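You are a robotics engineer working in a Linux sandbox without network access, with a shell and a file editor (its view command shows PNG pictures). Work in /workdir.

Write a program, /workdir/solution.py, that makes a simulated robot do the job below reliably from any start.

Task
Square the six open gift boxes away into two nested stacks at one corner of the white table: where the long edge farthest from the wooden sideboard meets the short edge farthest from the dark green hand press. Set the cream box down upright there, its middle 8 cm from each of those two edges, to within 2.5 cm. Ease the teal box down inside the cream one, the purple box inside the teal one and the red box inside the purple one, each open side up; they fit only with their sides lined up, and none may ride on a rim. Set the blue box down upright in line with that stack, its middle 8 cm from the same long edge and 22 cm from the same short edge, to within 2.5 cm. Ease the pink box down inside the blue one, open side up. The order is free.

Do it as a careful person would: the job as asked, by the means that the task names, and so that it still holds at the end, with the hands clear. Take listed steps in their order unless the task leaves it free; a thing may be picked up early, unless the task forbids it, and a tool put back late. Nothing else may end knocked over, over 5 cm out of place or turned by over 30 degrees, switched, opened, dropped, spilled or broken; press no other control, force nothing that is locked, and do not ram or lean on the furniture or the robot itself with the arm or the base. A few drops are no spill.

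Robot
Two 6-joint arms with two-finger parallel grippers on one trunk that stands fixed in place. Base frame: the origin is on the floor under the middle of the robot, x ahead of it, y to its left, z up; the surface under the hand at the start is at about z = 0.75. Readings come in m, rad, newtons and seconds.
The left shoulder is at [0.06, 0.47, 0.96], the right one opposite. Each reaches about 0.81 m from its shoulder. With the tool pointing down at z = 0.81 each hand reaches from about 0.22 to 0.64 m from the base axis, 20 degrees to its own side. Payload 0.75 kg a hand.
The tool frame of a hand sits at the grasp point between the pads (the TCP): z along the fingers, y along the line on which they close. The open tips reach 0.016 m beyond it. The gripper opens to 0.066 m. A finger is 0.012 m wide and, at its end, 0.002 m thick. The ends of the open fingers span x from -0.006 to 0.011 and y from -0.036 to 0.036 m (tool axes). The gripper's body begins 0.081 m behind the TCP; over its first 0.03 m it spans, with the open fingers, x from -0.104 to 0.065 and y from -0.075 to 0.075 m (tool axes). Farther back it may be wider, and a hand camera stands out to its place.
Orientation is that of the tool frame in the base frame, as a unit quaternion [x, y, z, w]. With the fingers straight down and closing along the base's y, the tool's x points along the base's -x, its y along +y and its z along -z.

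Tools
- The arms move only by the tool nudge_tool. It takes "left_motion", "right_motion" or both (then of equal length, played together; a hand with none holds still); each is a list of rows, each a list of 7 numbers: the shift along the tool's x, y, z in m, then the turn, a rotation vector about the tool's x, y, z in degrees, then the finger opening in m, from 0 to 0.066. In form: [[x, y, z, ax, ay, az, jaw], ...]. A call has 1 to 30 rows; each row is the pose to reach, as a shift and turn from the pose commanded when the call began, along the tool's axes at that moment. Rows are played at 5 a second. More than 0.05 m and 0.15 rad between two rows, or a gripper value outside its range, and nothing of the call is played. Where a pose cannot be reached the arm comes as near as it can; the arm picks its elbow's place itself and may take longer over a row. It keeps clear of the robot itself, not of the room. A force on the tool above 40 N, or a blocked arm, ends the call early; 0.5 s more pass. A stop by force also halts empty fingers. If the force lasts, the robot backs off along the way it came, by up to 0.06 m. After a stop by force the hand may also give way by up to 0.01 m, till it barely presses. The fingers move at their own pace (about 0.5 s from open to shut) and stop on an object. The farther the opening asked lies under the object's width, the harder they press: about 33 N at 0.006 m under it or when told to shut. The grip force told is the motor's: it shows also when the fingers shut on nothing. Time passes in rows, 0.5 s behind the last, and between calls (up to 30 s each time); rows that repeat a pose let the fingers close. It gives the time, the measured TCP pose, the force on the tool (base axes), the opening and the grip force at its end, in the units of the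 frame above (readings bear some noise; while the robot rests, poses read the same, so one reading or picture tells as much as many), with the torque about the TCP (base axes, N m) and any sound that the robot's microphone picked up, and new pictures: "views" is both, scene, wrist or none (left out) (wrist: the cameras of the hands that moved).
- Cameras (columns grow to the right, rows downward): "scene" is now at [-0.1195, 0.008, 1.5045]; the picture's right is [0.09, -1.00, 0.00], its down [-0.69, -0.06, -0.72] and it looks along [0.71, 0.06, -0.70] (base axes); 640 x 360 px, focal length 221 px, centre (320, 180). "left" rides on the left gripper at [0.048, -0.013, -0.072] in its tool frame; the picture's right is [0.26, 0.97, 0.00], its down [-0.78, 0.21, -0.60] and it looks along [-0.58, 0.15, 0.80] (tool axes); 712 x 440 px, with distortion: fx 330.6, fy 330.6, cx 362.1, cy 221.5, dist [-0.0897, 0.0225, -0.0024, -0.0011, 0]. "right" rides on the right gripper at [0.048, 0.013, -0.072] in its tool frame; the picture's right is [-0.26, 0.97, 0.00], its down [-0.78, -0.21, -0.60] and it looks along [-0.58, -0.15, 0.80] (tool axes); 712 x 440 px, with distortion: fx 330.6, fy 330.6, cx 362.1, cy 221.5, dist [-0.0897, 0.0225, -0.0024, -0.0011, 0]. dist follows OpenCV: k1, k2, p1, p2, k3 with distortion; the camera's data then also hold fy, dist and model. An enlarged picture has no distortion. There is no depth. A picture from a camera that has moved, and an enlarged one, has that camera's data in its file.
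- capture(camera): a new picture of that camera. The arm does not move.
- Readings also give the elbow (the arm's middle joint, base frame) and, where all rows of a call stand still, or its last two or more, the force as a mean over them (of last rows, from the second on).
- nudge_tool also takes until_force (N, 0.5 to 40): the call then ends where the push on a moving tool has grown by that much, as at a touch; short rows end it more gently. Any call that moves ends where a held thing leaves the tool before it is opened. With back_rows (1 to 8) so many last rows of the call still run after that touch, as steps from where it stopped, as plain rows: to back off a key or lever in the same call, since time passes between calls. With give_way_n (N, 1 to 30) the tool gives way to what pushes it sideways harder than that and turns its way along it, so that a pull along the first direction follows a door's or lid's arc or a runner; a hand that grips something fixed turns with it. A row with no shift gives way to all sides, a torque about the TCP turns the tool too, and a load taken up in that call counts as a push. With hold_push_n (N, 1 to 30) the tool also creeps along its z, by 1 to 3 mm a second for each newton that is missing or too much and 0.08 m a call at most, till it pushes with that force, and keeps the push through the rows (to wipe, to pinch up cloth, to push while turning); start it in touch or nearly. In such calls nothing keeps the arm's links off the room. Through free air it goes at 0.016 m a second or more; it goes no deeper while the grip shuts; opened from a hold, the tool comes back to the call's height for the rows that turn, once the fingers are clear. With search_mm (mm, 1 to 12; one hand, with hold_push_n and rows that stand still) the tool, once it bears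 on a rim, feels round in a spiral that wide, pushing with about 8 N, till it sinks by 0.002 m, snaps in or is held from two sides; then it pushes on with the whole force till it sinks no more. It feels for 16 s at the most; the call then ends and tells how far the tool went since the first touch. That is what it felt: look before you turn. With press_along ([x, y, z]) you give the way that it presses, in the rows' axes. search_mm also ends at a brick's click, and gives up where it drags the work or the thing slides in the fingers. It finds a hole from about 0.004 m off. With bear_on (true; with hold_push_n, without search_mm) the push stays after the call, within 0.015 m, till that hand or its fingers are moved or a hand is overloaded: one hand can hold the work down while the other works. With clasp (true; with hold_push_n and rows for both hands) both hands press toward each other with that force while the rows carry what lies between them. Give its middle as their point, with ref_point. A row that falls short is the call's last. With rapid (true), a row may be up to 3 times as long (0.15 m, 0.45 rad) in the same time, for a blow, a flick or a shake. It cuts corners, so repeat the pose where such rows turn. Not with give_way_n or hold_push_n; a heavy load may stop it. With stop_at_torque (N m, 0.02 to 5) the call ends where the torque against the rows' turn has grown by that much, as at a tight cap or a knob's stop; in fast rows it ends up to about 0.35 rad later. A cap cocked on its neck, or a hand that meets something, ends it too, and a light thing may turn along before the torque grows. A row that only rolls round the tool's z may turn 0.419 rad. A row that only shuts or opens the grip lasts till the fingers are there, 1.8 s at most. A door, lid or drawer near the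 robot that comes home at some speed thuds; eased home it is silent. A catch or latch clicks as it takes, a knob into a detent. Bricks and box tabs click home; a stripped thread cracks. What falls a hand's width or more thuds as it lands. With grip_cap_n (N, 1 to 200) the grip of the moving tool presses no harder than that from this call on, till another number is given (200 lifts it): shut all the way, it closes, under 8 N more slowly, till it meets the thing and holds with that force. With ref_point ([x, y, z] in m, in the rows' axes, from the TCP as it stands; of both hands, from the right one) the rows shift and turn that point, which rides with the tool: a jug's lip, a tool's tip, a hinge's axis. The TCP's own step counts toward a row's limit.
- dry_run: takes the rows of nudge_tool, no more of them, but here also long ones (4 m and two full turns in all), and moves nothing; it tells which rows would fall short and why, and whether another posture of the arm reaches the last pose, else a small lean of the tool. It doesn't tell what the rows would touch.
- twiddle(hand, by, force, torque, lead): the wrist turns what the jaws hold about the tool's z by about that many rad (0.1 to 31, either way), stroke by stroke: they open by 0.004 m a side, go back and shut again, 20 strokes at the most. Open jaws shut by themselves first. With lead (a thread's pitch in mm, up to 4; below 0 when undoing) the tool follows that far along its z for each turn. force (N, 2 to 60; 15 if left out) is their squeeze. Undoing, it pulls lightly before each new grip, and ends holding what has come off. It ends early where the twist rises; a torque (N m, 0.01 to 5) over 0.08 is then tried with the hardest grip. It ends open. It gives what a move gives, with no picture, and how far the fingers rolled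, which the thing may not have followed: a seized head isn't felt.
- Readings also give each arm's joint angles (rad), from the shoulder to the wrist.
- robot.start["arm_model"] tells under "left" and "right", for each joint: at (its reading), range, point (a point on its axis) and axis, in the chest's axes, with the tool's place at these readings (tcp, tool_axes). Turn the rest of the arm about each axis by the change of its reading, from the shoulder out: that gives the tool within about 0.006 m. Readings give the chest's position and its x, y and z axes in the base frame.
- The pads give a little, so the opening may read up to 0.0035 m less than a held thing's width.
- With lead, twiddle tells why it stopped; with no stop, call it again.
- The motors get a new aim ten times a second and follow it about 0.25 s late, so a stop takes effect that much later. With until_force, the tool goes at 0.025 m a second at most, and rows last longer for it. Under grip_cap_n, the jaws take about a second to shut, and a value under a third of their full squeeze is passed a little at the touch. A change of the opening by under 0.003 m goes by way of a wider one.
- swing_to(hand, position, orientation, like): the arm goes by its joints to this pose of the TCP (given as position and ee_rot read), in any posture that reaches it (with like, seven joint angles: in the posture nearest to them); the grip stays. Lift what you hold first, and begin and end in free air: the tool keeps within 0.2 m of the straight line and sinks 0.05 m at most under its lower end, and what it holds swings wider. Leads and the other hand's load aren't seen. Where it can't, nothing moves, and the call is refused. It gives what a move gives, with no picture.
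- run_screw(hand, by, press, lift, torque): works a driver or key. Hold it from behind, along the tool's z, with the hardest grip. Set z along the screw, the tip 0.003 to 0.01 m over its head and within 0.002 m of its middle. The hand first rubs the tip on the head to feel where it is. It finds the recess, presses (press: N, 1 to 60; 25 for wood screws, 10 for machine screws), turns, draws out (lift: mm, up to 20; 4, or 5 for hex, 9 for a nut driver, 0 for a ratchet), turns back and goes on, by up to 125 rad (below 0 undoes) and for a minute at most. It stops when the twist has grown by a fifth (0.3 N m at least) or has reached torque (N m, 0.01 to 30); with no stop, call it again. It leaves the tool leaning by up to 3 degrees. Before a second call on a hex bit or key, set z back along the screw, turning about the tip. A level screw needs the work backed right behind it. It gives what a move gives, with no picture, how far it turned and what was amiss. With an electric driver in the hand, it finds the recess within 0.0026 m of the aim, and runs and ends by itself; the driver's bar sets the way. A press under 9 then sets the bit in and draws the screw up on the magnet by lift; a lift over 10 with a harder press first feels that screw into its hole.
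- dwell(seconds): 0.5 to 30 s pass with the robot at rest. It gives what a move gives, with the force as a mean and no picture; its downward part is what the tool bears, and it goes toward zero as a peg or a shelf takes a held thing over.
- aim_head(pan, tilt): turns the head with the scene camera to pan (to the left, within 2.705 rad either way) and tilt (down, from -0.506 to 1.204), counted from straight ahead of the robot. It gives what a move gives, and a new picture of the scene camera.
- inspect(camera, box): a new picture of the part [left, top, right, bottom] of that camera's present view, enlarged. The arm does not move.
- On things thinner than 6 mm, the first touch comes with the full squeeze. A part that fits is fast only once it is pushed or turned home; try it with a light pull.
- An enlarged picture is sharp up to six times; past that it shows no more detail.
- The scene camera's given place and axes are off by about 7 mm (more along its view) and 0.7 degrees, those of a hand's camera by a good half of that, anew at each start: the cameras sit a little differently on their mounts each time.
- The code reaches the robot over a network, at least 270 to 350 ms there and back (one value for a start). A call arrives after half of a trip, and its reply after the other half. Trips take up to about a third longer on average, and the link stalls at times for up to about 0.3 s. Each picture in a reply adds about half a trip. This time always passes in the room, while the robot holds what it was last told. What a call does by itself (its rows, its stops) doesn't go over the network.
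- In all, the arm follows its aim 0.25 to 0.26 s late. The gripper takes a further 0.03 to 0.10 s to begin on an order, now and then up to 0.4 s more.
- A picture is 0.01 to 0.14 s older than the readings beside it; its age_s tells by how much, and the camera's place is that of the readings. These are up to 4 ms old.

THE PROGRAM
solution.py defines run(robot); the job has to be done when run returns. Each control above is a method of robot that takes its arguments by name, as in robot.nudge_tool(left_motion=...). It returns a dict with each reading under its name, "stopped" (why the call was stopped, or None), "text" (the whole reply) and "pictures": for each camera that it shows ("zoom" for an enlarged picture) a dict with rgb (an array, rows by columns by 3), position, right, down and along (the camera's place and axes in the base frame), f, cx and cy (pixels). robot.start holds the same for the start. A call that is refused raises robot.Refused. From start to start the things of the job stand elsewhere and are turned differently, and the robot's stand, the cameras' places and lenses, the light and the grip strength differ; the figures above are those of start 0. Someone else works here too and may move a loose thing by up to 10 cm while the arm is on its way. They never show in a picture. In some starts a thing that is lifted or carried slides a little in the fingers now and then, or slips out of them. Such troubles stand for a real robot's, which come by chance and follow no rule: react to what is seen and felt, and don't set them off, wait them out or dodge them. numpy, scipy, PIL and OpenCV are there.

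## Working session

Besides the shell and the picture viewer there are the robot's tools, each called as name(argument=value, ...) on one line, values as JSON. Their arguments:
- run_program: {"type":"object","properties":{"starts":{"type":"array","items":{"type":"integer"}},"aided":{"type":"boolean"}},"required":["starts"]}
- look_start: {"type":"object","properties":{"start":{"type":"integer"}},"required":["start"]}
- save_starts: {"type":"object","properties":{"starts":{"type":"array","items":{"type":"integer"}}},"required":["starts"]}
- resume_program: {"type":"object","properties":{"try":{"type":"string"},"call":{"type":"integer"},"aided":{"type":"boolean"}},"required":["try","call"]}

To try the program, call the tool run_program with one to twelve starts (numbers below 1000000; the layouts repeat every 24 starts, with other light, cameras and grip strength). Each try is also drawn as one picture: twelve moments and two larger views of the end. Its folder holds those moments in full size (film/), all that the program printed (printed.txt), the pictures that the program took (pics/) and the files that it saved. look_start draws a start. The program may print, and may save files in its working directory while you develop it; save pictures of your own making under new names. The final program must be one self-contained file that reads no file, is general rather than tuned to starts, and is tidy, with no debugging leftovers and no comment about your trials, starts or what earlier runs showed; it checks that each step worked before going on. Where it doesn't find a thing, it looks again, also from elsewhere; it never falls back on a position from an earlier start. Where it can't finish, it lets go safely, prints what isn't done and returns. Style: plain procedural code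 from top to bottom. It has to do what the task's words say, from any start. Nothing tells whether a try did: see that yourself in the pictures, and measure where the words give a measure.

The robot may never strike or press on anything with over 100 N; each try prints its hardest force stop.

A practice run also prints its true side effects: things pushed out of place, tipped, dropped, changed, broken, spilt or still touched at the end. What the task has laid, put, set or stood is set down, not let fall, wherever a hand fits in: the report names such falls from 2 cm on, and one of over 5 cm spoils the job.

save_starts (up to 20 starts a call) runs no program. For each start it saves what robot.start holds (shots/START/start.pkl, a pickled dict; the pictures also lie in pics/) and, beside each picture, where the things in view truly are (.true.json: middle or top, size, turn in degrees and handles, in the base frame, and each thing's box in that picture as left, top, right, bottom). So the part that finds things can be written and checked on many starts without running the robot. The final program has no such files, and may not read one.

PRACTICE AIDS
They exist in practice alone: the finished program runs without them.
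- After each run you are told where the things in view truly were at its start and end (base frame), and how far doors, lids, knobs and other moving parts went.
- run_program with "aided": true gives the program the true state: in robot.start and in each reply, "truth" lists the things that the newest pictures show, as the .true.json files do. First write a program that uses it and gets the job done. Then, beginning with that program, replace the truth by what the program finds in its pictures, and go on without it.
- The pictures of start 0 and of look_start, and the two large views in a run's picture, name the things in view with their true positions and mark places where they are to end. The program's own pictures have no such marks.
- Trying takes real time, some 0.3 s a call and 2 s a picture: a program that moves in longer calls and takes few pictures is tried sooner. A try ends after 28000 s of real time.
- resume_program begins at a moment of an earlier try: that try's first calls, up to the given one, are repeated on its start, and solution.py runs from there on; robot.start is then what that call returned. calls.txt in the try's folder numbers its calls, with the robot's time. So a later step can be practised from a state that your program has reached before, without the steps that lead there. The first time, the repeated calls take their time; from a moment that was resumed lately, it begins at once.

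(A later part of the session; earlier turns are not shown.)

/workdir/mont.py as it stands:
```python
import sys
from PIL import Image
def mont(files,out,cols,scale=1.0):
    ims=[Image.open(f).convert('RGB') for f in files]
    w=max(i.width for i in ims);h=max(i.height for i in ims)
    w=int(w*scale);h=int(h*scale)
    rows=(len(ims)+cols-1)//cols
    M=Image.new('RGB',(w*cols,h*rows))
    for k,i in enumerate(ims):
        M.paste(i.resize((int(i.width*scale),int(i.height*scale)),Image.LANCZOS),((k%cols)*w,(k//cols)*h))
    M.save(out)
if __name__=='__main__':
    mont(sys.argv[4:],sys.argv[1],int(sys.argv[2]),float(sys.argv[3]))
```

View /workdir/v/a.png

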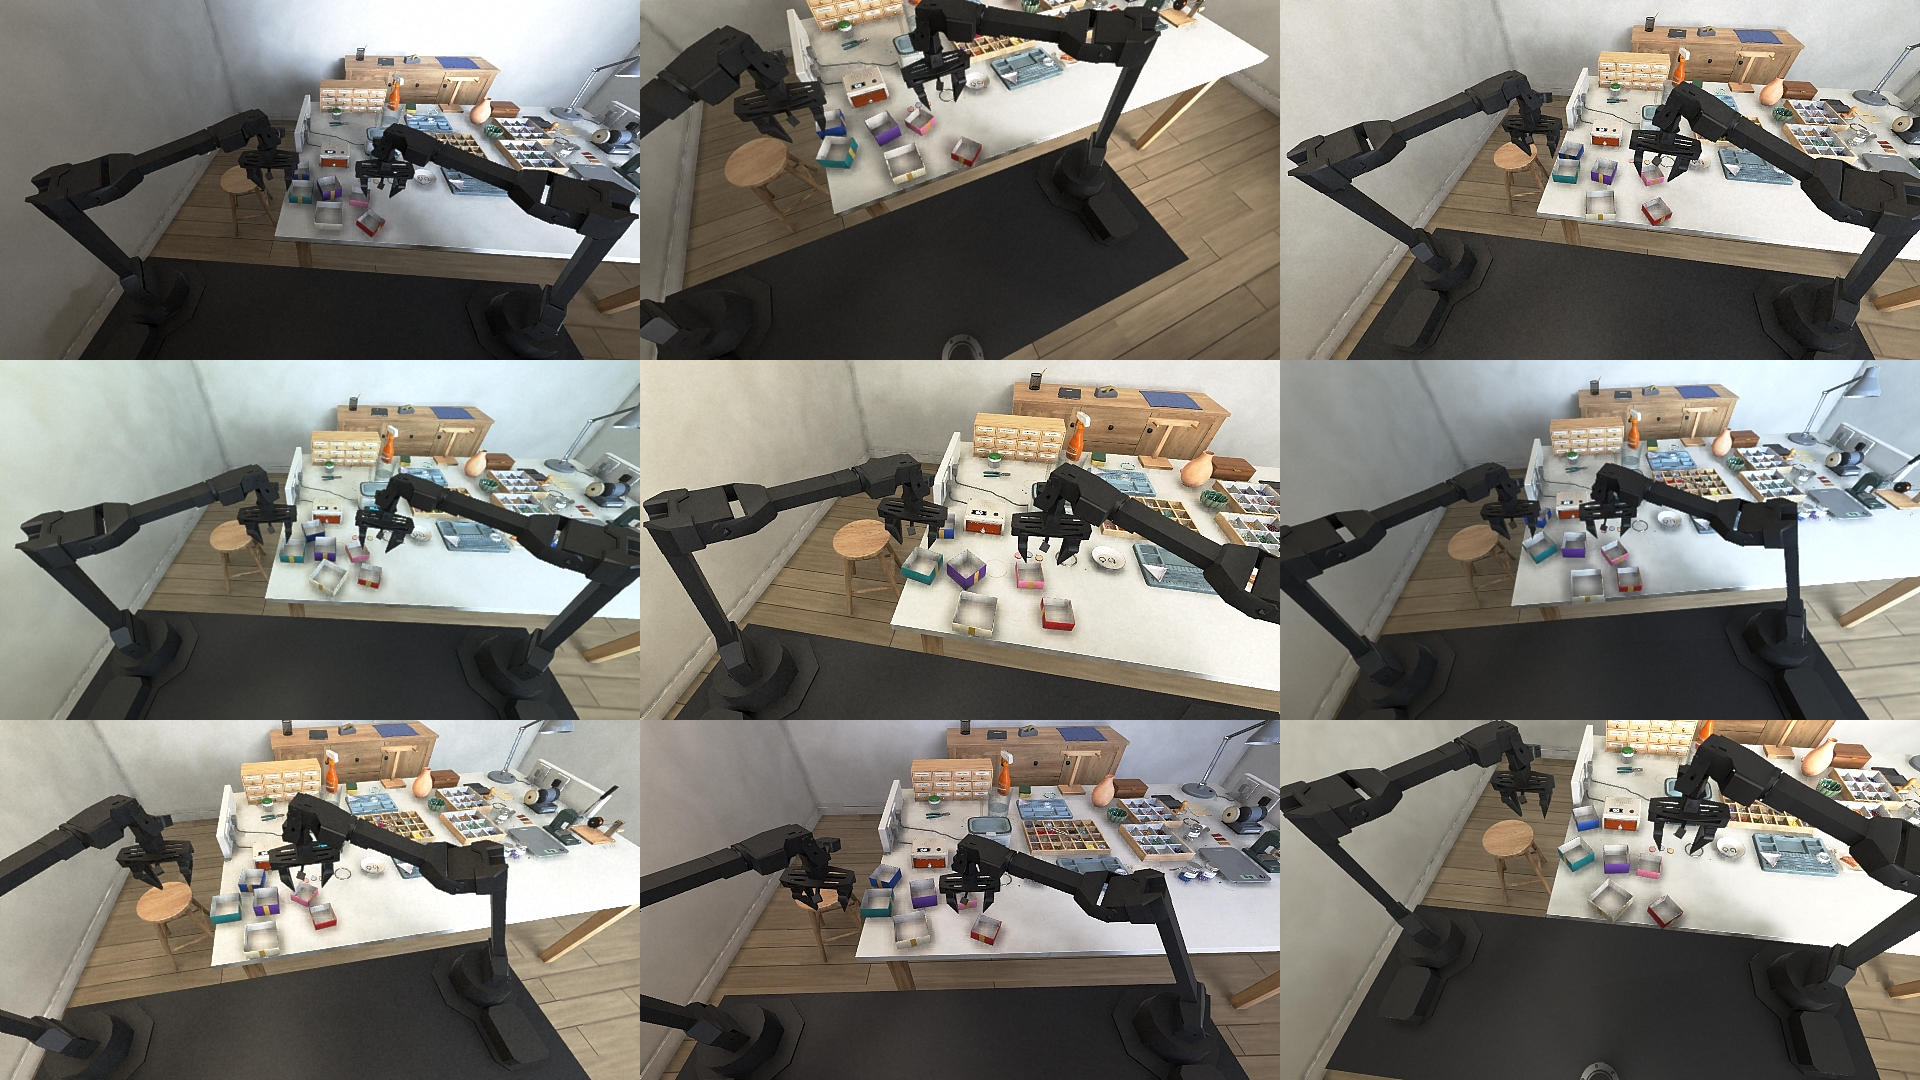

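View /workdir/v/b.png

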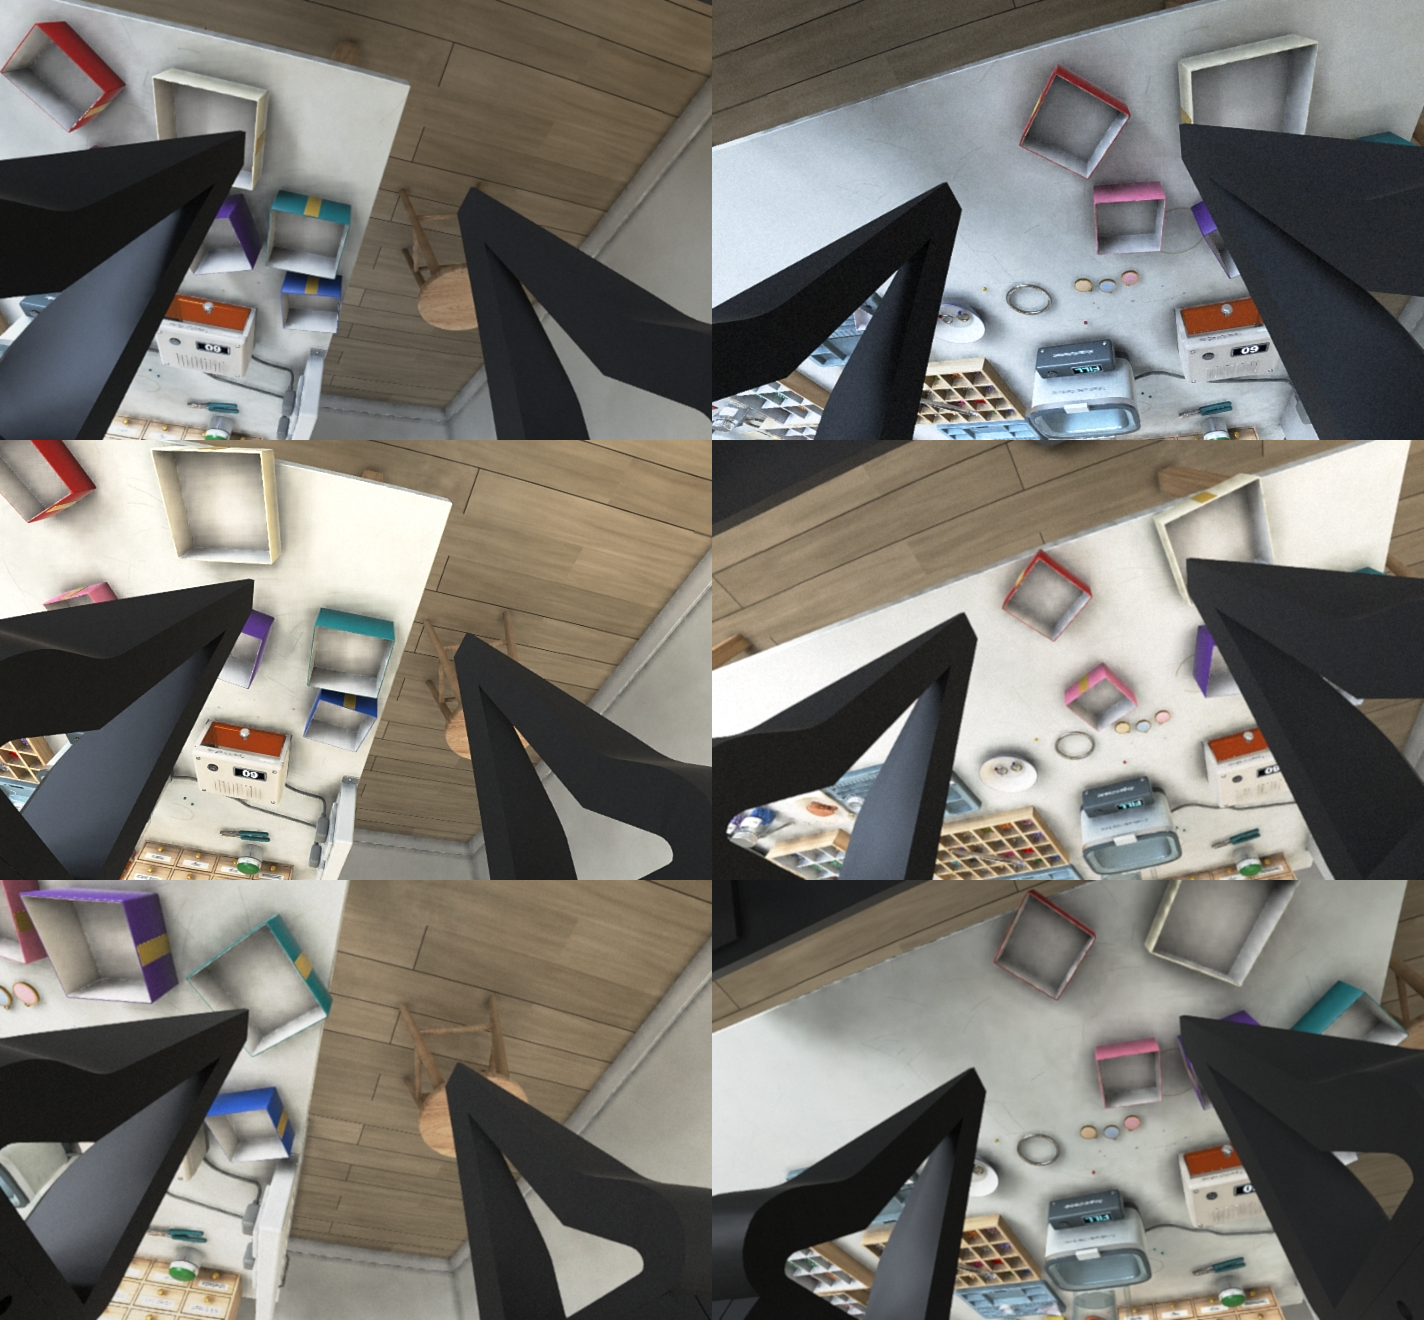

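```bash
cd /workdir; mkdir -p exp; cat > exp/base.py <<'E'
import numpy as np, pickle, time
from scipy.spatial.transform import Rotation as Rot
np.set_printoptions(precision=4,suppress=True,linewidth=160)
LOG=[]
CMD={}
LAST={}
def rec(tag,r):
    LAST.update({k:v for k,v in r.items() if k not in('pictures','truth')})
    LOG.append((tag,{k:v for k,v in r.items()},{h:(c[0].copy(),c[1].copy(),c[2]) for h,c in CMD.items()}))
    return r
def save():
    pickle.dump(LOG,open('log.pkl','wb'))
def meas(h):
    return np.array(LAST[h+'_position']),Rot.from_quat(LAST[h+'_ee_rot']).as_matrix()
def down(yaw=0,tilt=0):
    return Rot.from_euler('z',yaw,degrees=True).as_matrix()@np.diag([-1.,1,-1])@Rot.from_euler('y',tilt,degrees=True).as_matrix()
def init(robot):
    rec('start',robot.start)
    for h in('left','right'):
        p,R=meas(h);CMD[h]=[p,down(),0.066]
def move(robot,h,p=None,R=None,jaw=None,step=0.03,hold=0,tag='',**kw):
    p0,R0,j0=CMD[h]
    p=p0 if p is None else np.array(p,float);R=R0 if R is None else R;jaw=j0 if jaw is None else jaw
    d=R0.T@(p-p0);w=Rot.from_matrix(R0.T@R).as_rotvec()
    n=int(max(1,np.ceil(np.linalg.norm(d)/step),np.ceil(np.linalg.norm(w)/0.13)))
    rows=[[*map(float,d*k/n),*map(float,np.degrees(w)*k/n),float(jaw)] for k in range(1,n+1)]
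    rows+=[rows[-1]]*hold
    r=robot.nudge_tool(**{h+'_motion':rows},**kw)
    CMD[h]=[p,R,jaw]
    rec(tag,r)
    pm,Rm=meas(h)
    print(len(LOG)-1,tag,h,'t',r['time'],'cmd',p,'err mm',np.round((pm-p)*1e3,1),'deg',np.round(np.degrees(Rot.from_matrix(Rm@R.T).as_rotvec()),2),'F',r[h+'_force'],'w',r[h+'_width'],r[h+'_grasp_force'],r['stopped'])
    return r
def truth(r,name):
    return [(t['centre'],t['yaw'],t['tilt'],t['foot_top_z']) for t in (r.get('truth',{}) if isinstance(r.get('truth'),list) else r.get('truth',{}).get('things',[])) if t['name'].startswith(name)]
E
cat exp/base.py > solution.py; cat >> solution.py <<'E'
def run(robot):
    init(robot)
    print(robot.start['truth'])
    try:
        move(robot,'right',[0.25,-0.35,1.05],tag='park')
        move(robot,'left',[0.25,0.42,1.05],tag='park')
        r=rec('head',robot.aim_head(pan=0.05,tilt=0.88)); print(r['text'])
        r=rec('zoom',robot.inspect(camera='scene',box=[260,130,380,230])); print(r['text'], {k:(v.shape if k=='rgb' else v) for k,v in r['pictures']['zoom'].items()})
        r=rec('zoom',robot.inspect(camera='scene',box=[240,130,400,220])); print({k:(v.shape if k=='rgb' else v) for k,v in r['pictures']['zoom'].items()})
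        move(robot,'left',[0.5,0.2,0.95],down(-90),jaw=0.03,tag='above',views='wrist')
        move(robot,'left',[0.502,0.15,0.88],down(-90),jaw=0.03,tag='above',views='wrist')
        move(robot,'left',[0.502,0.15,0.84],down(-90),jaw=0.03,tag='above',views='wrist')
        r=rec('zoom',robot.inspect(camera='left',box=[300,50,712,330])); print({k:(v.shape if k=='rgb' else v) for k,v in r['pictures']['zoom'].items()})
        for d in ([0.001,0,0],[0.001,0,0],[0.001,0,0],[0.002,0,0],[0.002,0,0],[-0.001,0,0],[-0.001,0,0],[-0.001,0,0],[-0.002,0,0],[-0.002,0,0],[0,0.001,0],[0,0.001,0],[0,0.002,0],[0,0.002,0],[0,-0.001,0],[0,-0.001,0],[0,-0.002,0],[0,-0.002,0],[0,0,0.001],[0,0,0.001],[0,0,0.002],[0,0,0.002],[0,0,0.004],[0,0,-0.001],[0,0,-0.001],[0,0,-0.002],[0,0,-0.002],[0,0,-0.004],[0,0,0],[0,0,0]):
            move(robot,'left',CMD['left'][0]+d,tag='small')
        r=move(robot,'left',jaw=0.0,tag='shut',views='wrist',hold=3);print(r['text'])
        move(robot,'left',jaw=0.066,tag='open',views='wrist',hold=3)
    finally:
        save()
E
```

```text
(no output)
```

run_program(starts=[0], aided=true)

```text
start 0: the program ran to its end; ended at 53 s after 41 calls; force stops 0; side effects: none; picture: runs/004_start0/film.png
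truly, at the start (base frame, m): large gift box middle [0.428, 0.02, 0.771], turned 0.0 degrees; table front strip top [0.46, -0.75, 0.75], turned -90.0 degrees; wide gift box middle [0.55, 0.15, 0.773], turned -90.0 degrees; spare box top [0.428, 0.02, 0.754], turned 0.0 degrees; tall gift box middle [0.577, 0.027, 0.778], turned -68.0 degrees; stock box top [0.55, 0.15, 0.754], turned -90.0 degrees; small gift box middle [0.405, -0.147, 0.768], turned 137.0 degrees; stock box top [0.577, 0.027, 0.754], turned -68.0 degrees; medium gift box middle [0.686, 0.177, 0.773], turned 98.0 degrees; small gift box middle [0.538, -0.112, 0.768], turned -9.0 degrees; resin pendant middle [0.663, -0.126, 0.752], turned -110.0 degrees; resin pendant middle [0.663, -0.196, 0.752], turned -60.0 degrees; resin pendant middle [0.673, -0.161, 0.752], turned -85.0 degrees
truly, at the end (base frame, m): large gift box middle [0.428, 0.02, 0.771], turned 0.0 degrees; table front strip top [0.46, -0.75, 0.75], turned -90.0 degrees; wide gift box middle [0.55, 0.15, 0.773], turned -90.0 degrees; spare box top [0.428, 0.02, 0.754], turned 0.0 degrees; tall gift box middle [0.577, 0.027, 0.778], turned -68.0 degrees; stock box top [0.55, 0.15, 0.754], turned -90.0 degrees; small gift box middle [0.405, -0.147, 0.768], turned 137.0 degrees; medium gift box middle [0.686, 0.177, 0.773], turned 98.0 degrees; small gift box middle [0.538, -0.112, 0.768], turned -9.0 degrees; stock box top [0.686, 0.177, 0.754], turned 98.0 degrees; uv lamp tray middle [0.788, 0.01, 0.768], slid to 0.0 (shut 0.0, open 0.095); resin pendant middle [0.663, -0.126, 0.752], turned -110.0 degrees; uv resin lamp middle [0.81, 0.01, 0.79], turned -90.0 degrees; resin pendant middle [0.673, -0.161, 0.752], turned -85.0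 degrees; resin pendant middle [0.663, -0.196, 0.752], turned -60.0 degrees; uv resin lamp plug middle [0.94, 0.183, 0.825], turned 0.0 degrees
truly, parts that move: uv lamp start key slides from 0 (shut) to 2 (open) mm: -0 at the start, -0 to -0 on the way, -0 at the end; uv lamp tray slides from 0 (shut) to 95 (open) mm: 0 at the start, 0 to 0 on the way, 0 at the end
   4.4 -12.8] deg [ 1.13  1.62 -0.  ] F [-10.5, 7.8, -5.7] w 0.03 0.0 None
30 small left t 38.5 cmd [0.502 0.15  0.844] err mm [ -4.3   4.4 -13.7] deg [ 1.22  1.7  -0.  ] F [-9.0, 6.6, -5.3] w 0.03 0.1 None
31 small left t 39.5 cmd [0.502 0.15  0.846] err mm [ -4.4   4.5 -15. ] deg [ 1.13  1.78 -0.  ] F [-9.0, 7.2, -6.5] w 0.03 0.0 None
32 small left t 40.7 cmd [0.502 0.15  0.85 ] err mm [ -4.9   4.8 -17.7] deg [ 1.38  2.03 -0.  ] F [-5.7, 6.0, -6.5] w 0.03 0.0 None
33 small left t 41.9 cmd [0.502 0.15  0.849] err mm [ -4.6   4.7 -15.9] deg [ 1.3   1.95 -0.08] F [-5.7, 3.6, -6.0] w 0.03 0.0 None
34 small left t 43.0 cmd [0.502 0.15  0.848] err mm [ -4.5   4.5 -14.5] deg [ 1.3   1.95 -0.08] F [1.5, -1.5, -4.5] w 0.03 0.1 None
35 small left t 44.1 cmd [0.502 0.15  0.846] err mm [ -3.9   3.7 -12.5] deg [ 1.22  1.86 -0.  ] F [3.4, -1.7, -2.2] w 0.03 0.1 None
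36 small left t 45.2 cmd [0.502 0.15  0.844] err mm [ -3.5   3.2 -10.1] deg [ 0.97  1.46 -0.08] F [6.4, -4.6, -1.0] w 0.03 0.0 None
37 small left t 46.4 cmd [0.502 0.15  0.84 ] err mm [-2.4  2.4 -6. ] deg [ 0.89  1.21 -0.08] F [7.8, -6.3, 0.7] w 0.03 0.0 None
38 small left t 47.5 cmd [0.502 0.15  0.84 ] err mm [-2.4  2.3 -6.1] deg [ 0.89  1.21 -0.08] F [8.1, -4.9, 0.5] w 0.03 0.1 None
39 small left t 48.5 cmd [0.502 0.15  0.84 ] err mm [-2.5  2.3 -6.2] deg [ 0.89  1.21 -0.08] F [6.5, -4.0, 0.9] w 0.03 0.0 None
40 shut left t 50.4 cmd [0.502 0.15  0.84 ] err mm [-2.3  2.4 -6.3] deg [ 0.81  1.13 -0.08] F [6.2, -4.1, 0.7] w 0.0 25.2 None
time: 50.4
left_position: [0.4997, 0.1524, 0.8337]
left_ee_rot: [0.708, 0.707, -0.002, -0.012]
left_force: [6.2, -4.1, 0.7]
left_mean force: [6.85, -3.9, 0.72]
left_moment: [0.12, 0.33, 0.0]
left_width: 0.0
left_grasp_force: 25.2
left_joint angles: [0.627, 0.822, 0.0, 1.044, -0.002, 1.3, -0.946]
left_elbow: [0.2709, 0.3181, 1.1209]
right_position: [0.2496, -0.3502, 1.0524]
right_ee_rot: [0.001, 1.0, 0.0, -0.004]
right_force: [2.5, 1.2, -1.4]
right_mean force: [2.09, 1.5, -0.2]
right_moment: [0.06, 0.01, -0.03]
right_width: 0.0659
right_grasp_force: 0.0
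right_joint angles: [0.56, -0.442, 0.0, 2.028, 0.003, 1.562, 0.56]
right_elbow: [-0.003, -0.51, 1.2569]
left joints allow a turn about the tool's z of: [2.094, -4.014]
chest position: [-0.0001, -0.0, 0.96]
chest axes: [[1.0, 0.0, 0.0], [0.0, 1.0, 0.0], [0.0, 0.0, 1.0]]
head pan, tilt: [0.049, 0.878]
41 open left t 53.1 cmd [0.502 0.15  0.84 ] err mm [-2.1  2.1 -6.7] deg [ 0.81  0.97 -0.16] F [-5.2, 3.4, -1.8] w 0.0659 0.1 None
```

```bash
cd /workdir; ls runs/004_start0 runs/004_start0/pics; cut -c1-260 runs/004_start0/printed.txt | grep -v '^left_\|^right_\|^chest' | head -60
```

```text
runs/004_start0:
calls.txt
film
film.png
log.pkl
pics
printed.txt
solution.py

runs/004_start0/pics:
000_left.json
000_left.png
000_right.json
000_right.png
000_scene.json
000_scene.png
004_scene.json
004_scene.png
005_zoom.json
005_zoom.png
006_zoom.json
006_zoom.png
007_left.json
007_left.png
008_left.json
008_left.png
010_left.json
010_left.png
011_zoom.json
011_zoom.png
048_left.json
048_left.png
049_left.json
049_left.png
[{'name': 'large gift box', 'centre': [0.428, 0.02, 0.771], 'size': [0.111, 0.111, 0.042], 'yaw': 0.0, 'tilt': 0, 'foot_top_z': [0.75, 0.792]}, {'name': 'table front strip', 'top': [0.46, -0.75, 0.75], 'size': [1.9, 0.23], 'yaw': -90.0}, {'name': 'wide gift bo
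1 park right t 2.3 cmd [ 0.25 -0.35  1.05] err mm [1.7 3.  2. ] deg [0.11 0.34 0.11] F [8.9, 7.3, 5.0] w 0.0659 0.1 None
2 park left t 5.0 cmd [0.25 0.42 1.05] err mm [ 3.  -1.7  2.8] deg [-0.11  0.46 -0.23] F [10.5, -3.4, 4.7] w 0.0659 0.1 None
time: 6.6
head pan, tilt: [0.049, 0.878]
3.60 times; it has an f, cx and cy of its own {'position': array([-0.1252,  0.0041,  1.4954]), 'right': array([ 0.0492, -0.9988,  0.    ]), 'down': array([-0.7688, -0.0378, -0.6383]), 'along': array([ 0.6376,  0.0314, -0.7698]), 'f': 795.2, 'cx': 320.0, 'cy': 
{'position': array([-0.1252,  0.0041,  1.4954]), 'right': array([ 0.0492, -0.9988,  0.    ]), 'down': array([-0.7688, -0.0378, -0.6383]), 'along': array([ 0.6376,  0.0314, -0.7698]), 'f': 883.5, 'cx': 320.0, 'cy': 200.0, 'age_s': 0.033, 'rgb': (360, 640, 3)}
6 above left t 11.3 cmd [0.5  0.2  0.95] err mm [-2.4  3.4  0.5] deg [0.41 0.73 0.49] F [-19.8, 12.4, -5.4] w 0.03 0.1 None
7 above left t 13.0 cmd [0.502 0.15  0.88 ] err mm [-2.2  3.6  0.4] deg [ 0.73  1.05 -0.  ] F [-19.3, 15.8, -0.8] w 0.03 0.0 None
8 above left t 14.5 cmd [0.502 0.15  0.84 ] err mm [0.9 1.1 4.4] deg [ 0.08  0.24 -0.  ] F [5.3, -2.4, 5.3] w 0.03 0.1 None
{'position': array([0.4899, 0.1991, 0.9168]), 'right': array([ 0.9664,  0.257 , -0.0033]), 'down': array([ 0.2084, -0.7757,  0.5956]), 'along': array([ 0.1505, -0.5763, -0.8032]), 'f': 477.2, 'cx': 137.7, 'cy': 268.9, 'age_s': 0.015, 'rgb': (443, 712, 3)}
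10 small left t 16.4 cmd [0.503 0.15  0.84 ] err mm [-0.5  1.   3. ] deg [ 0.08  0.24 -0.  ] F [-0.6, 0.3, 4.9] w 0.03 0.2 None
11 small left t 17.4 cmd [0.504 0.15  0.84 ] err mm [-1.7  1.1  1.9] deg [ 0.24  0.41 -0.  ] F [-9.1, 5.6, 3.8] w 0.03 0.1 None
12 small left t 18.5 cmd [0.505 0.15  0.84 ] err mm [-2.4  0.9 -0.5] deg [ 0.32  0.65 -0.  ] F [-21.0, 15.7, -0.1] w 0.03 0.0 None
13 small left t 19.6 cmd [0.507 0.15  0.84 ] err mm [-3.7  1.  -0.2] deg [ 0.32  0.65 -0.  ] F [-20.6, 13.7, -1.0] w 0.03 0.0 None
14 small left t 20.8 cmd [0.509 0.15  0.84 ] err mm [-3.2  0.4 -0.3] deg [ 0.32  0.49 -0.  ] F [-21.9, 14.3, -0.9] w 0.03 0.1 None
15 small left t 21.9 cmd [0.508 0.15  0.84 ] err mm [-2.   0.4 -0.3] deg [ 0.32  0.49 -0.  ] F [-11.7, 8.5, 0.7] w 0.03 0.1 None
16 small left t 23.0 cmd [0.507 0.15  0.84 ] err mm [-1.   0.4 -0.3] deg [ 0.32  0.49 -0.  ] F [-0.9, 1.5, 2.3] w 0.03 0.3 None
17 small left t 24.1 cmd [0.506 0.15  0.84 ] err mm [-0.3  0.5 -0.6] deg [ 0.32  0.65 -0.  ] F [8.9, -5.8, 3.5] w 0.03 0.0 None
18 small left t 25.2 cmd [0.504 0.15  0.84 ] err mm [-1.   2.3 -5. ] deg [ 0.65  0.97 -0.  ] F [13.5, -9.2, 1.7] w 0.03 0.0 None
19 small left t 26.3 cmd [0.502 0.15  0.84 ] err mm [-1.5  2.9 -8.5] deg [ 0.97  1.3  -0.  ] F [15.6, -11.2, 0.1] w 0.03 0.0 None
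20 small left t 27.4 cmd [0.502 0.151 0.84 ] err mm [-2.4  2.3 -9.4] deg [ 0.89  1.38 -0.  ] F [16.7, -11.6, 0.5] w 0.03 0.1 None
21 small left t 28.5 cmd [0.502 0.152 0.84 ] err mm [ -2.7   1.7 -11.1] deg [ 0.97  1.46 -0.  ] F [17.2, -13.0, 0.5] w 0.03 0.1 None
22 small left t 29.6 cmd [0.502 0.154 0.84 ] err mm [ -3.9   0.5 -12.5] deg [ 1.13  1.62 -0.  ] F [18.0, -13.5, -1.3] w 0.03 0.1 None
23 small left t 30.8 cmd [0.502 0.156 0.84 ] err mm [ -4.8   0.9 -15.3] deg [ 1.3   1.78 -0.  ] F [20.3, -14.6, -3.0] w 0.03 0.0 None
24 small left t 31.8 cmd [0.502 0.155 0.84 ] err mm [ -4.8   2.1 -15.3] deg [ 1.3   1.94 -0.  ] F [18.8, -13.5, -3.6] w 0.03 0.1 None
25 small left t 32.9 cmd [0.502 0.154 0.84 ] err mm [ -4.8   3.2 -15.2] deg [ 1.13  1.78 -0.  ] F [9.2, -5.8, -3.6] w 0.03 0.1 None
26 small left t 34.0 cmd [0.502 0.152 0.84 ] err mm [ -4.7   5.1 -14.9] deg [ 1.13  1.78 -0.  ] F [1.7, -0.1, -5.1] w 0.03 0.1 None
27 small left t 35.1 cmd [0.502 0.15  0.84 ] err mm [ -4.8   5.2 -13.2] deg [ 1.05  1.7  -0.  ] F [-10.2, 8.0, -4.3] w 0.03 0.1 None
28 small left t 36.2 cmd [0.502 0.15  0.841] err mm [ -4.4   4.6 -12.5] deg [ 1.13  1.62 -0.  ] F [-10.2, 7.8, -4.2] w 0.03 0.1 None
29 small left t 37.4 cmd [0.502 0.15  0.842] err mm [ -4.3   4.4 -12.8] deg [ 1.13  1.62 -0.  ] F [-10.5, 7.8, -5.7] w 0.03 0.0 None
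30 small left t 38.5 cmd [0.502 0.15  0.844] err mm [ -4.3   4.4 -13.7] deg [ 1.22  1.7  -0.  ] F [-9.0, 6.6, -5.3] w 0.03 0.1 None
31 small left t 39.5 cmd [0.502 0.15  0.846] err mm [ -4.4   4.5 -15. ] deg [ 1.13  1.78 -0.  ] F [-9.0, 7.2, -6.5] w 0.03 0.0 None
32 small left t 40.7 cmd [0.502 0.15  0.85 ] err mm [ -4.9   4.8 -17.7] deg [ 1.38  2.03 -0.  ] F [-5.7, 6.0, -6.5] w 0.03 0.0 None
33 small left t 41.9 cmd [0.502 0.15  0.849] err mm [ -4.6   4.7 -15.9] deg [ 1.3   1.95 -0.08] F [-5.7, 3.6, -6.0] w 0.03 0.0 None
34 small left t 43.0 cmd [0.502 0.15  0.848] err mm [ -4.5   4.5 -14.5] deg [ 1.3   1.95 -0.08] F [1.5, -1.5, -4.5] w 0.03 0.1 None
35 small left t 44.1 cmd [0.502 0.15  0.846] err mm [ -3.9   3.7 -12.5] deg [ 1.22  1.86 -0.  ] F [3.4, -1.7, -2.2] w 0.03 0.1 None
36 small left t 45.2 cmd [0.502 0.15  0.844] err mm [ -3.5   3.2 -10.1] deg [ 0.97  1.46 -0.08] F [6.4, -4.6, -1.0] w 0.03 0.0 None
37 small left t 46.4 cmd [0.502 0.15  0.84 ] err mm [-2.4  2.4 -6. ] deg [ 0.89  1.21 -0.08] F [7.8, -6.3, 0.7] w 0.03 0.0 None
38 small left t 47.5 cmd [0.502 0.15  0.84 ] err mm [-2.4  2.3 -6.1] deg [ 0.89  1.21 -0.08] F [8.1, -4.9, 0.5] w 0.03 0.1 None
39 small left t 48.5 cmd [0.502 0.15  0.84 ] err mm [-2.5  2.3 -6.2] deg [ 0.89  1.21 -0.08] F [6.5, -4.0, 0.9] w 0.03 0.0 None
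40 shut left t 50.4 cmd [0.502 0.15  0.84 ] err mm [-2.3  2.4 -6.3] deg [ 0.81  1.13 -0.08] F [6.2, -4.1, 0.7] w 0.0 25.2 None
time: 50.4
left joints allow a turn about the tool's z of: [2.094, -4.014]
head pan, tilt: [0.049, 0.878]
41 open left t 53.1 cmd [0.502 0.15  0.84 ] err mm [-2.1  2.1 -6.7] deg [ 0.81  0.97 -0.16] F [-5.2, 3.4, -1.8] w 0.0659 0.1 None
```

```bash
cd /workdir; P=runs/004_start0/pics; python3 mont.py v/a.png 2 1 $P/004_scene.png $P/005_zoom.png $P/007_left.png $P/010_left.png $P/011_zoom.png $P/048_left.png; cat runs/004_start0/calls.txt | head -12 | cut -c1-200
```

```text
1 2.3 s nudge_tool
2 5.0 s nudge_tool
3 6.6 s aim_head
4 7.1 s inspect
5 7.7 s inspect
6 11.3 s nudge_tool
7 13.0 s nudge_tool
8 14.5 s nudge_tool
9 15.0 s inspect
10 16.4 s nudge_tool
11 17.4 s nudge_tool
12 18.5 s nudge_tool
```

View /workdir/v/a.png

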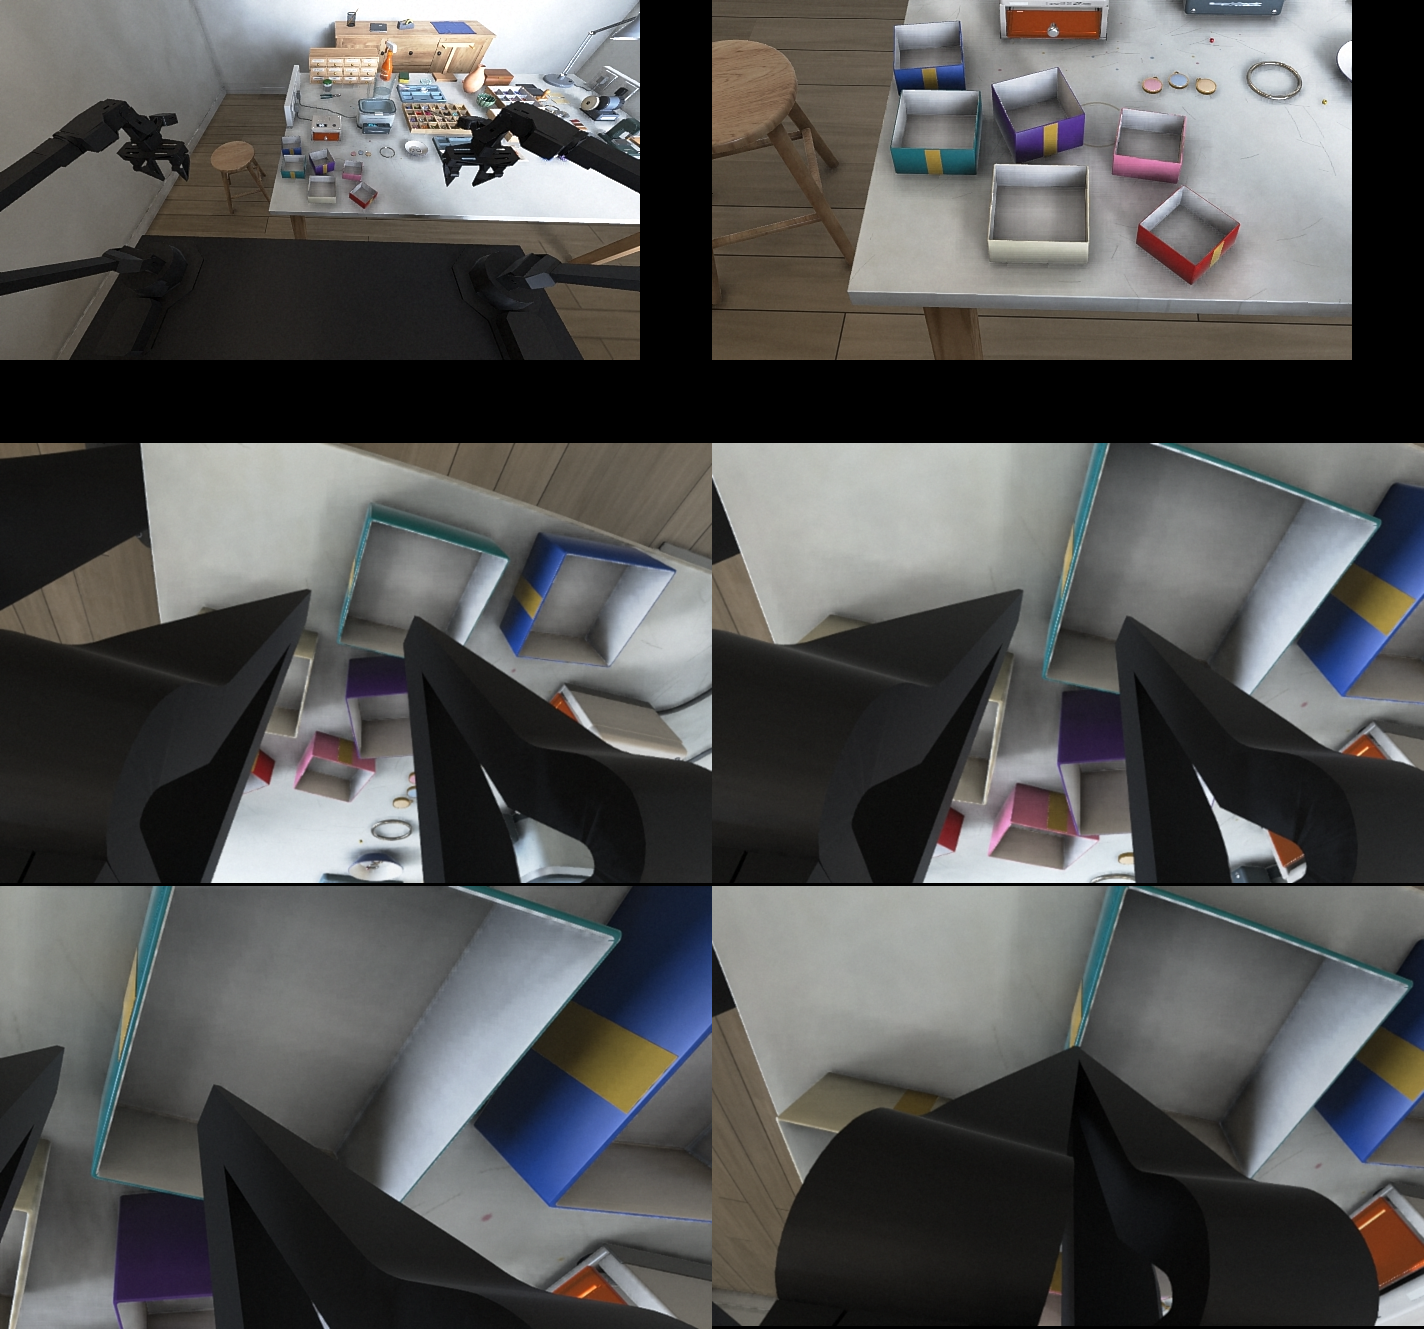

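```bash
cd /workdir; cat > exp/kin.py <<'E'
import numpy as np
from scipy.spatial.transform import Rotation as Rot
J=[0,1,3,4,5,6]
class Arm:
    def __init__(s,m,chest=(0,0,0.96)):
        s.q0=np.array(m['at'])[J];s.pt=np.array(m['point'])[J]+chest;a=np.array(m['axis'])[J];s.ax=a/np.linalg.norm(a,axis=1)[:,None]
        s.p0=np.array(m['tcp'])+chest;s.R0=Rot.from_matrix(np.array(m['tool_axes']).T).as_matrix()
    def fk(s,q,jac=False):
        R=np.eye(3);t=np.zeros(3);A=[];P=[]
        for i in range(6):
            A.append(R@s.ax[i]);P.append(R@s.pt[i]+t)
            Ri=Rot.from_rotvec(s.ax[i]*(q[i]-s.q0[i])).as_matrix()
            t=t+R@(s.pt[i]-Ri@s.pt[i]);R=R@Ri
        p=R@s.p0+t;Rt=R@s.R0
        if jac: return p,Rt,np.array([np.r_[np.cross(a,p-o),a] for a,o in zip(A,P)]).T
        return p,Rt
    def ik(s,p,R,q):
        q=np.array(q,float)
        for _ in range(30):
            pp,RR,Jm=s.fk(q,True)
            e=np.r_[p-pp,Rot.from_matrix(R@RR.T).as_rotvec()]
            if np.abs(e).max()<1e-7:break
            q+=np.linalg.solve(Jm.T@Jm+1e-8*np.eye(6),Jm.T@e)
        return q
E
cat > exp/ana1.py <<'E'
import pickle,sys;from kin import *
np.set_printoptions(precision=1,suppress=True,linewidth=200,formatter={'float':lambda x:'%6.1f'%x})
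L=pickle.load(open(sys.argv[1],'rb'));h='left'
A=Arm(L[0][1]['arm_model'][h]);pq=None
for i,(tag,r,c) in enumerate(L):
    if h+'_joint angles' not in r or not c: continue
    q=np.array(r[h+'_joint angles'])[J];qc=A.ik(c[h][0],c[h][1],q)
    p,R=A.fk(q)
    if pq is not None: print(i,tag[:5],'dcmd',(qc-pqc)*1e3,'dq',(q-pq)*1e3,'q-qc',(q-qc)*1e3,'fk',(p-r[h+'_position'])*1e3)
    pq,pqc=q,qc
E
cd exp; python3 ana1.py ../runs/004_start0/log.pkl
```

```text
2 park dcmd [-613.4 -631.9  664.5   -0.4  -32.4 -613.4] dq [-613.0 -624.0  655.0    3.0  -37.0 -614.0] q-qc [   1.1   15.9  -19.4    2.7   10.0   -1.2] fk [  -0.0    0.1   -0.1]
3 head dcmd [  -0.0    0.0   -0.0   -0.0   -0.0   -0.0] dq [  -5.0   -2.0    3.0    0.0    0.0   -2.0] q-qc [  -3.9   13.9  -16.4    2.7   10.0   -3.2] fk [   0.2    0.1   -0.0]
6 above dcmd [ 293.5 1135.3 -1044.2   -0.9  -91.5 -1277.2] dq [ 295.0 1117.0 -1021.0   -3.0  -89.0 -1269.0] q-qc [  -2.4   -4.5    6.8    0.6   12.6    5.0] fk [  -0.4   -0.4   -0.2]
7 above dcmd [  76.2  171.3  -71.0    0.0 -100.2   76.3] dq [  75.0  176.0  -82.0    0.0  -89.0   68.0] q-qc [  -3.6    0.2   -4.2    0.6   23.8   -3.3] fk [   0.3    0.1    0.8]
8 above dcmd [   0.0   41.6   59.2   -0.0 -100.9    0.1] dq [   2.0   40.0   51.0    0.0 -106.0    0.0] q-qc [  -1.6   -1.4  -12.4    0.6   18.7   -3.3] fk [  -0.5   -0.4   -0.1]
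10 small dcmd [  -1.1    3.4   -6.4    0.0    3.0   -1.1] dq [   0.0    2.0    1.0    0.0   -2.0    0.0] q-qc [  -0.5   -2.8   -5.0    0.6   13.6   -2.3] fk [  -0.2   -0.3   -0.0]
11 small dcmd [  -1.1    3.4   -6.5    0.0    3.1   -1.1] dq [   0.0    2.0    0.0    0.0    0.0    0.0] q-qc [   0.5   -4.2    1.5    0.6   10.6   -1.2] fk [  -0.2   -0.2   -0.0]
12 small dcmd [  -1.1    3.4   -6.5    0.0    3.1   -1.1] dq [   0.0    7.0   -5.0    0.0    2.0    0.0] q-qc [   1.6   -0.6    3.0    0.6    9.5   -0.1] fk [  -0.3   -0.1   -0.0]
13 small dcmd [  -2.1    6.9  -13.2    0.0    6.3   -2.1] dq [  -2.0    3.0   -7.0    0.0    3.0    0.0] q-qc [   1.7   -4.6    9.2    0.6    6.2    2.0] fk [   0.4    0.1    0.1]
14 small dcmd [  -2.1    7.1  -13.4    0.0    6.4   -2.1] dq [  -2.0    9.0  -15.0    0.0    7.0   -1.0] q-qc [   1.8   -2.6    7.6    0.6    6.9    3.1] fk [  -0.0    0.5   -0.4]
15 small dcmd [   1.1   -3.5    6.7   -0.0   -3.2    1.1] dq [   0.0    0.0   -2.0    0.0    0.0    0.0] q-qc [   0.8    0.9   -1.1    0.6   10.1    2.1] fk [   0.2    0.2    0.1]
16 small dcmd [   1.1   -3.5    6.7   -0.0   -3.2    1.1] dq [   0.0    0.0    0.0    0.0    0.0    0.0] q-qc [  -0.3    4.4   -7.8    0.6   13.2    1.0] fk [   0.2    0.2    0.1]
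17 small dcmd [   1.1   -3.5    6.6   -0.0   -3.1    1.1] dq [   0.0    0.0    2.0    0.0   -2.0    0.0] q-qc [  -1.3    7.9  -12.5    0.6   14.4   -0.0] fk [   0.4    0.2   -0.1]
18 small dcmd [   2.1   -6.9   13.1   -0.0   -6.2    2.1] dq [   0.0    0.0   15.0    0.0   -5.0    0.0] q-qc [  -3.5   14.8  -10.5    0.6   15.6   -2.2] fk [   0.5    0.3   -0.0]
19 small dcmd [   2.1   -6.8   12.9   -0.0   -6.1    2.1] dq [   2.0    0.0   14.0    0.0   -5.0    1.0] q-qc [  -3.6   21.6   -9.4    0.6   16.7   -3.3] fk [  -0.1    0.5   -0.5]
20 small dcmd [  -1.5   -2.4    4.6   -0.0   -2.2   -1.5] dq [   2.0   -2.0    4.0    0.0   -2.0    0.0] q-qc [  -0.1   22.0  -10.0    0.6   16.9   -1.8] fk [  -0.2   -0.4    0.3]
21 small dcmd [  -1.5   -2.4    4.6   -0.0   -2.2   -1.5] dq [   0.0    0.0    7.0    0.0   -5.0    0.0] q-qc [   1.4   24.5   -7.6    0.6   14.0   -0.4] fk [  -0.8   -0.2    0.0]
22 small dcmd [  -3.0   -4.8    9.1   -0.0   -4.3   -3.0] dq [  -2.0    0.0    5.0    0.0   -2.0    0.0] q-qc [   2.3   29.2  -11.7    0.6   16.3    2.6] fk [   0.2    0.5    0.0]
23 small dcmd [  -3.0   -4.7    8.9   -0.0   -4.2   -3.0] dq [  -2.0    0.0   10.0    0.0   -5.0   -1.0] q-qc [   3.3   34.0  -10.6    0.6   15.5    4.6] fk [   0.2    0.1    0.0]
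24 small dcmd [   1.5    2.4   -4.5    0.0    2.1    1.5] dq [   0.0   -1.0    2.0    0.0    0.0    0.0] q-qc [   1.8   30.6   -4.2    0.6   13.4    3.1] fk [  -0.2    0.1   -0.0]
25 small dcmd [   1.5    2.4   -4.5    0.0    2.1    1.5] dq [   0.0    0.0    0.0    0.0    0.0    0.0] q-qc [   0.3   28.2    0.3    0.6   11.3    1.6] fk [  -0.2    0.0   -0.1]
26 small dcmd [   3.0    4.8   -9.1    0.0    4.3    3.0] dq [   0.0    0.0    0.0    0.0    0.0    0.0] q-qc [  -2.6   23.5    9.4    0.6    7.0   -1.4] fk [  -0.3    0.1   -0.4]
27 small dcmd [   3.0    4.8   -9.2    0.0    4.3    3.0] dq [   2.0    0.0   -7.0    0.0    2.0    1.0] q-qc [  -3.6   18.6   11.6    0.6    4.7   -3.3] fk [   0.5    0.2   -0.1]
28 small dcmd [   0.0   -1.2   -1.2    0.0    2.4   -0.0] dq [   2.0    0.0   -3.0    0.0    3.0    0.0] q-qc [  -1.6   19.8    9.7    0.6    5.3   -3.3] fk [  -0.3   -0.3   -1.0]
29 small dcmd [   0.0   -1.2   -1.2    0.0    2.4   -0.0] dq [   0.0    0.0   -4.0    0.0    4.0    0.0] q-qc [  -1.6   21.0    6.9    0.6    6.9   -3.3] fk [  -0.1   -0.3   -0.6]
30 small dcmd [  -0.0   -2.4   -2.4    0.0    4.8   -0.0] dq [   0.0   -2.0   -3.0    0.0    5.0    0.0] q-qc [  -1.6   21.4    6.3    0.6    7.1   -3.3] fk [   0.0   -0.4    0.3]
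31 small dcmd [  -0.0   -2.4   -2.5    0.0    4.8   -0.0] dq [   0.0    0.0   -2.0    0.0    5.0    0.0] q-qc [  -1.6   23.8    6.8    0.6    7.3   -3.3] fk [  -0.2   -0.2    0.2]
32 small dcmd [  -0.0   -4.6   -5.1    0.0    9.7   -0.0] dq [   0.0    0.0   -4.0    0.0    7.0    0.0] q-qc [  -1.6   28.4    7.9    0.6    4.6   -3.3] fk [   0.1   -0.4    0.1]
33 small dcmd [   0.0    1.1    1.3   -0.0   -2.4    0.0] dq [   0.0    0.0   -1.0    0.0    2.0    0.0] q-qc [  -1.6   27.3    5.6    0.6    9.0   -3.3] fk [  -0.3   -0.2   -0.4]
34 small dcmd [   0.0    1.1    1.3   -0.0   -2.4    0.0] dq [   0.0    0.0    0.0    0.0    0.0    0.0] q-qc [  -1.6   26.1    4.3    0.6   11.4   -3.3] fk [  -0.4    0.0   -0.8]
35 small dcmd [   0.0    2.3    2.5   -0.0   -4.9    0.0] dq [   0.0   -2.0   -2.0    0.0   -2.0    0.0] q-qc [  -1.6   21.8   -0.2    0.6   14.3   -3.3] fk [  -0.0    0.1    0.8]
36 small dcmd [  -0.0    2.4    2.5   -0.0   -4.8    0.0] dq [   0.0    0.0    0.0    0.0   -5.0    0.0] q-qc [  -1.6   19.4   -2.7    0.6   14.1   -3.3] fk [   0.4    0.0    0.3]
37 small dcmd [  -0.0    4.8    4.7   -0.0   -9.6    0.0] dq [   0.0    0.0    2.0    0.0   -7.0    0.0] q-qc [  -1.6   14.6   -5.4    0.6   16.7   -3.3] fk [  -0.0    0.3   -0.4]
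38 small dcmd [  -0.0    0.0   -0.0   -0.0    0.0    0.0] dq [   0.0    0.0    0.0    0.0   -2.0    0.0] q-qc [  -1.6   14.6   -5.4    0.6   14.7   -3.3] fk [   0.3    0.2   -0.3]
39 small dcmd [   0.0    0.0    0.0    0.0    0.0    0.0] dq [   0.0    0.0    0.0    0.0    0.0    0.0] q-qc [  -1.6   14.6   -5.4    0.6   14.7   -3.3] fk [   0.4    0.2   -0.2]
40 shut dcmd [  -0.0    0.0   -0.0    0.0    0.0   -0.0] dq [   2.0    0.0    0.0   -2.0    0.0    2.0] q-qc [   0.4   14.6   -5.4   -1.4   14.7   -1.3] fk [  -0.2   -0.5   -0.1]
41 open dcmd [  -0.0   -0.0    0.0   -0.0   -0.0    0.0] dq [   0.0    0.0    1.0    0.0   -3.0    0.0] q-qc [   0.4   14.6   -4.4   -1.4   11.7   -1.3] fk [  -0.2   -0.4    0.0]
```

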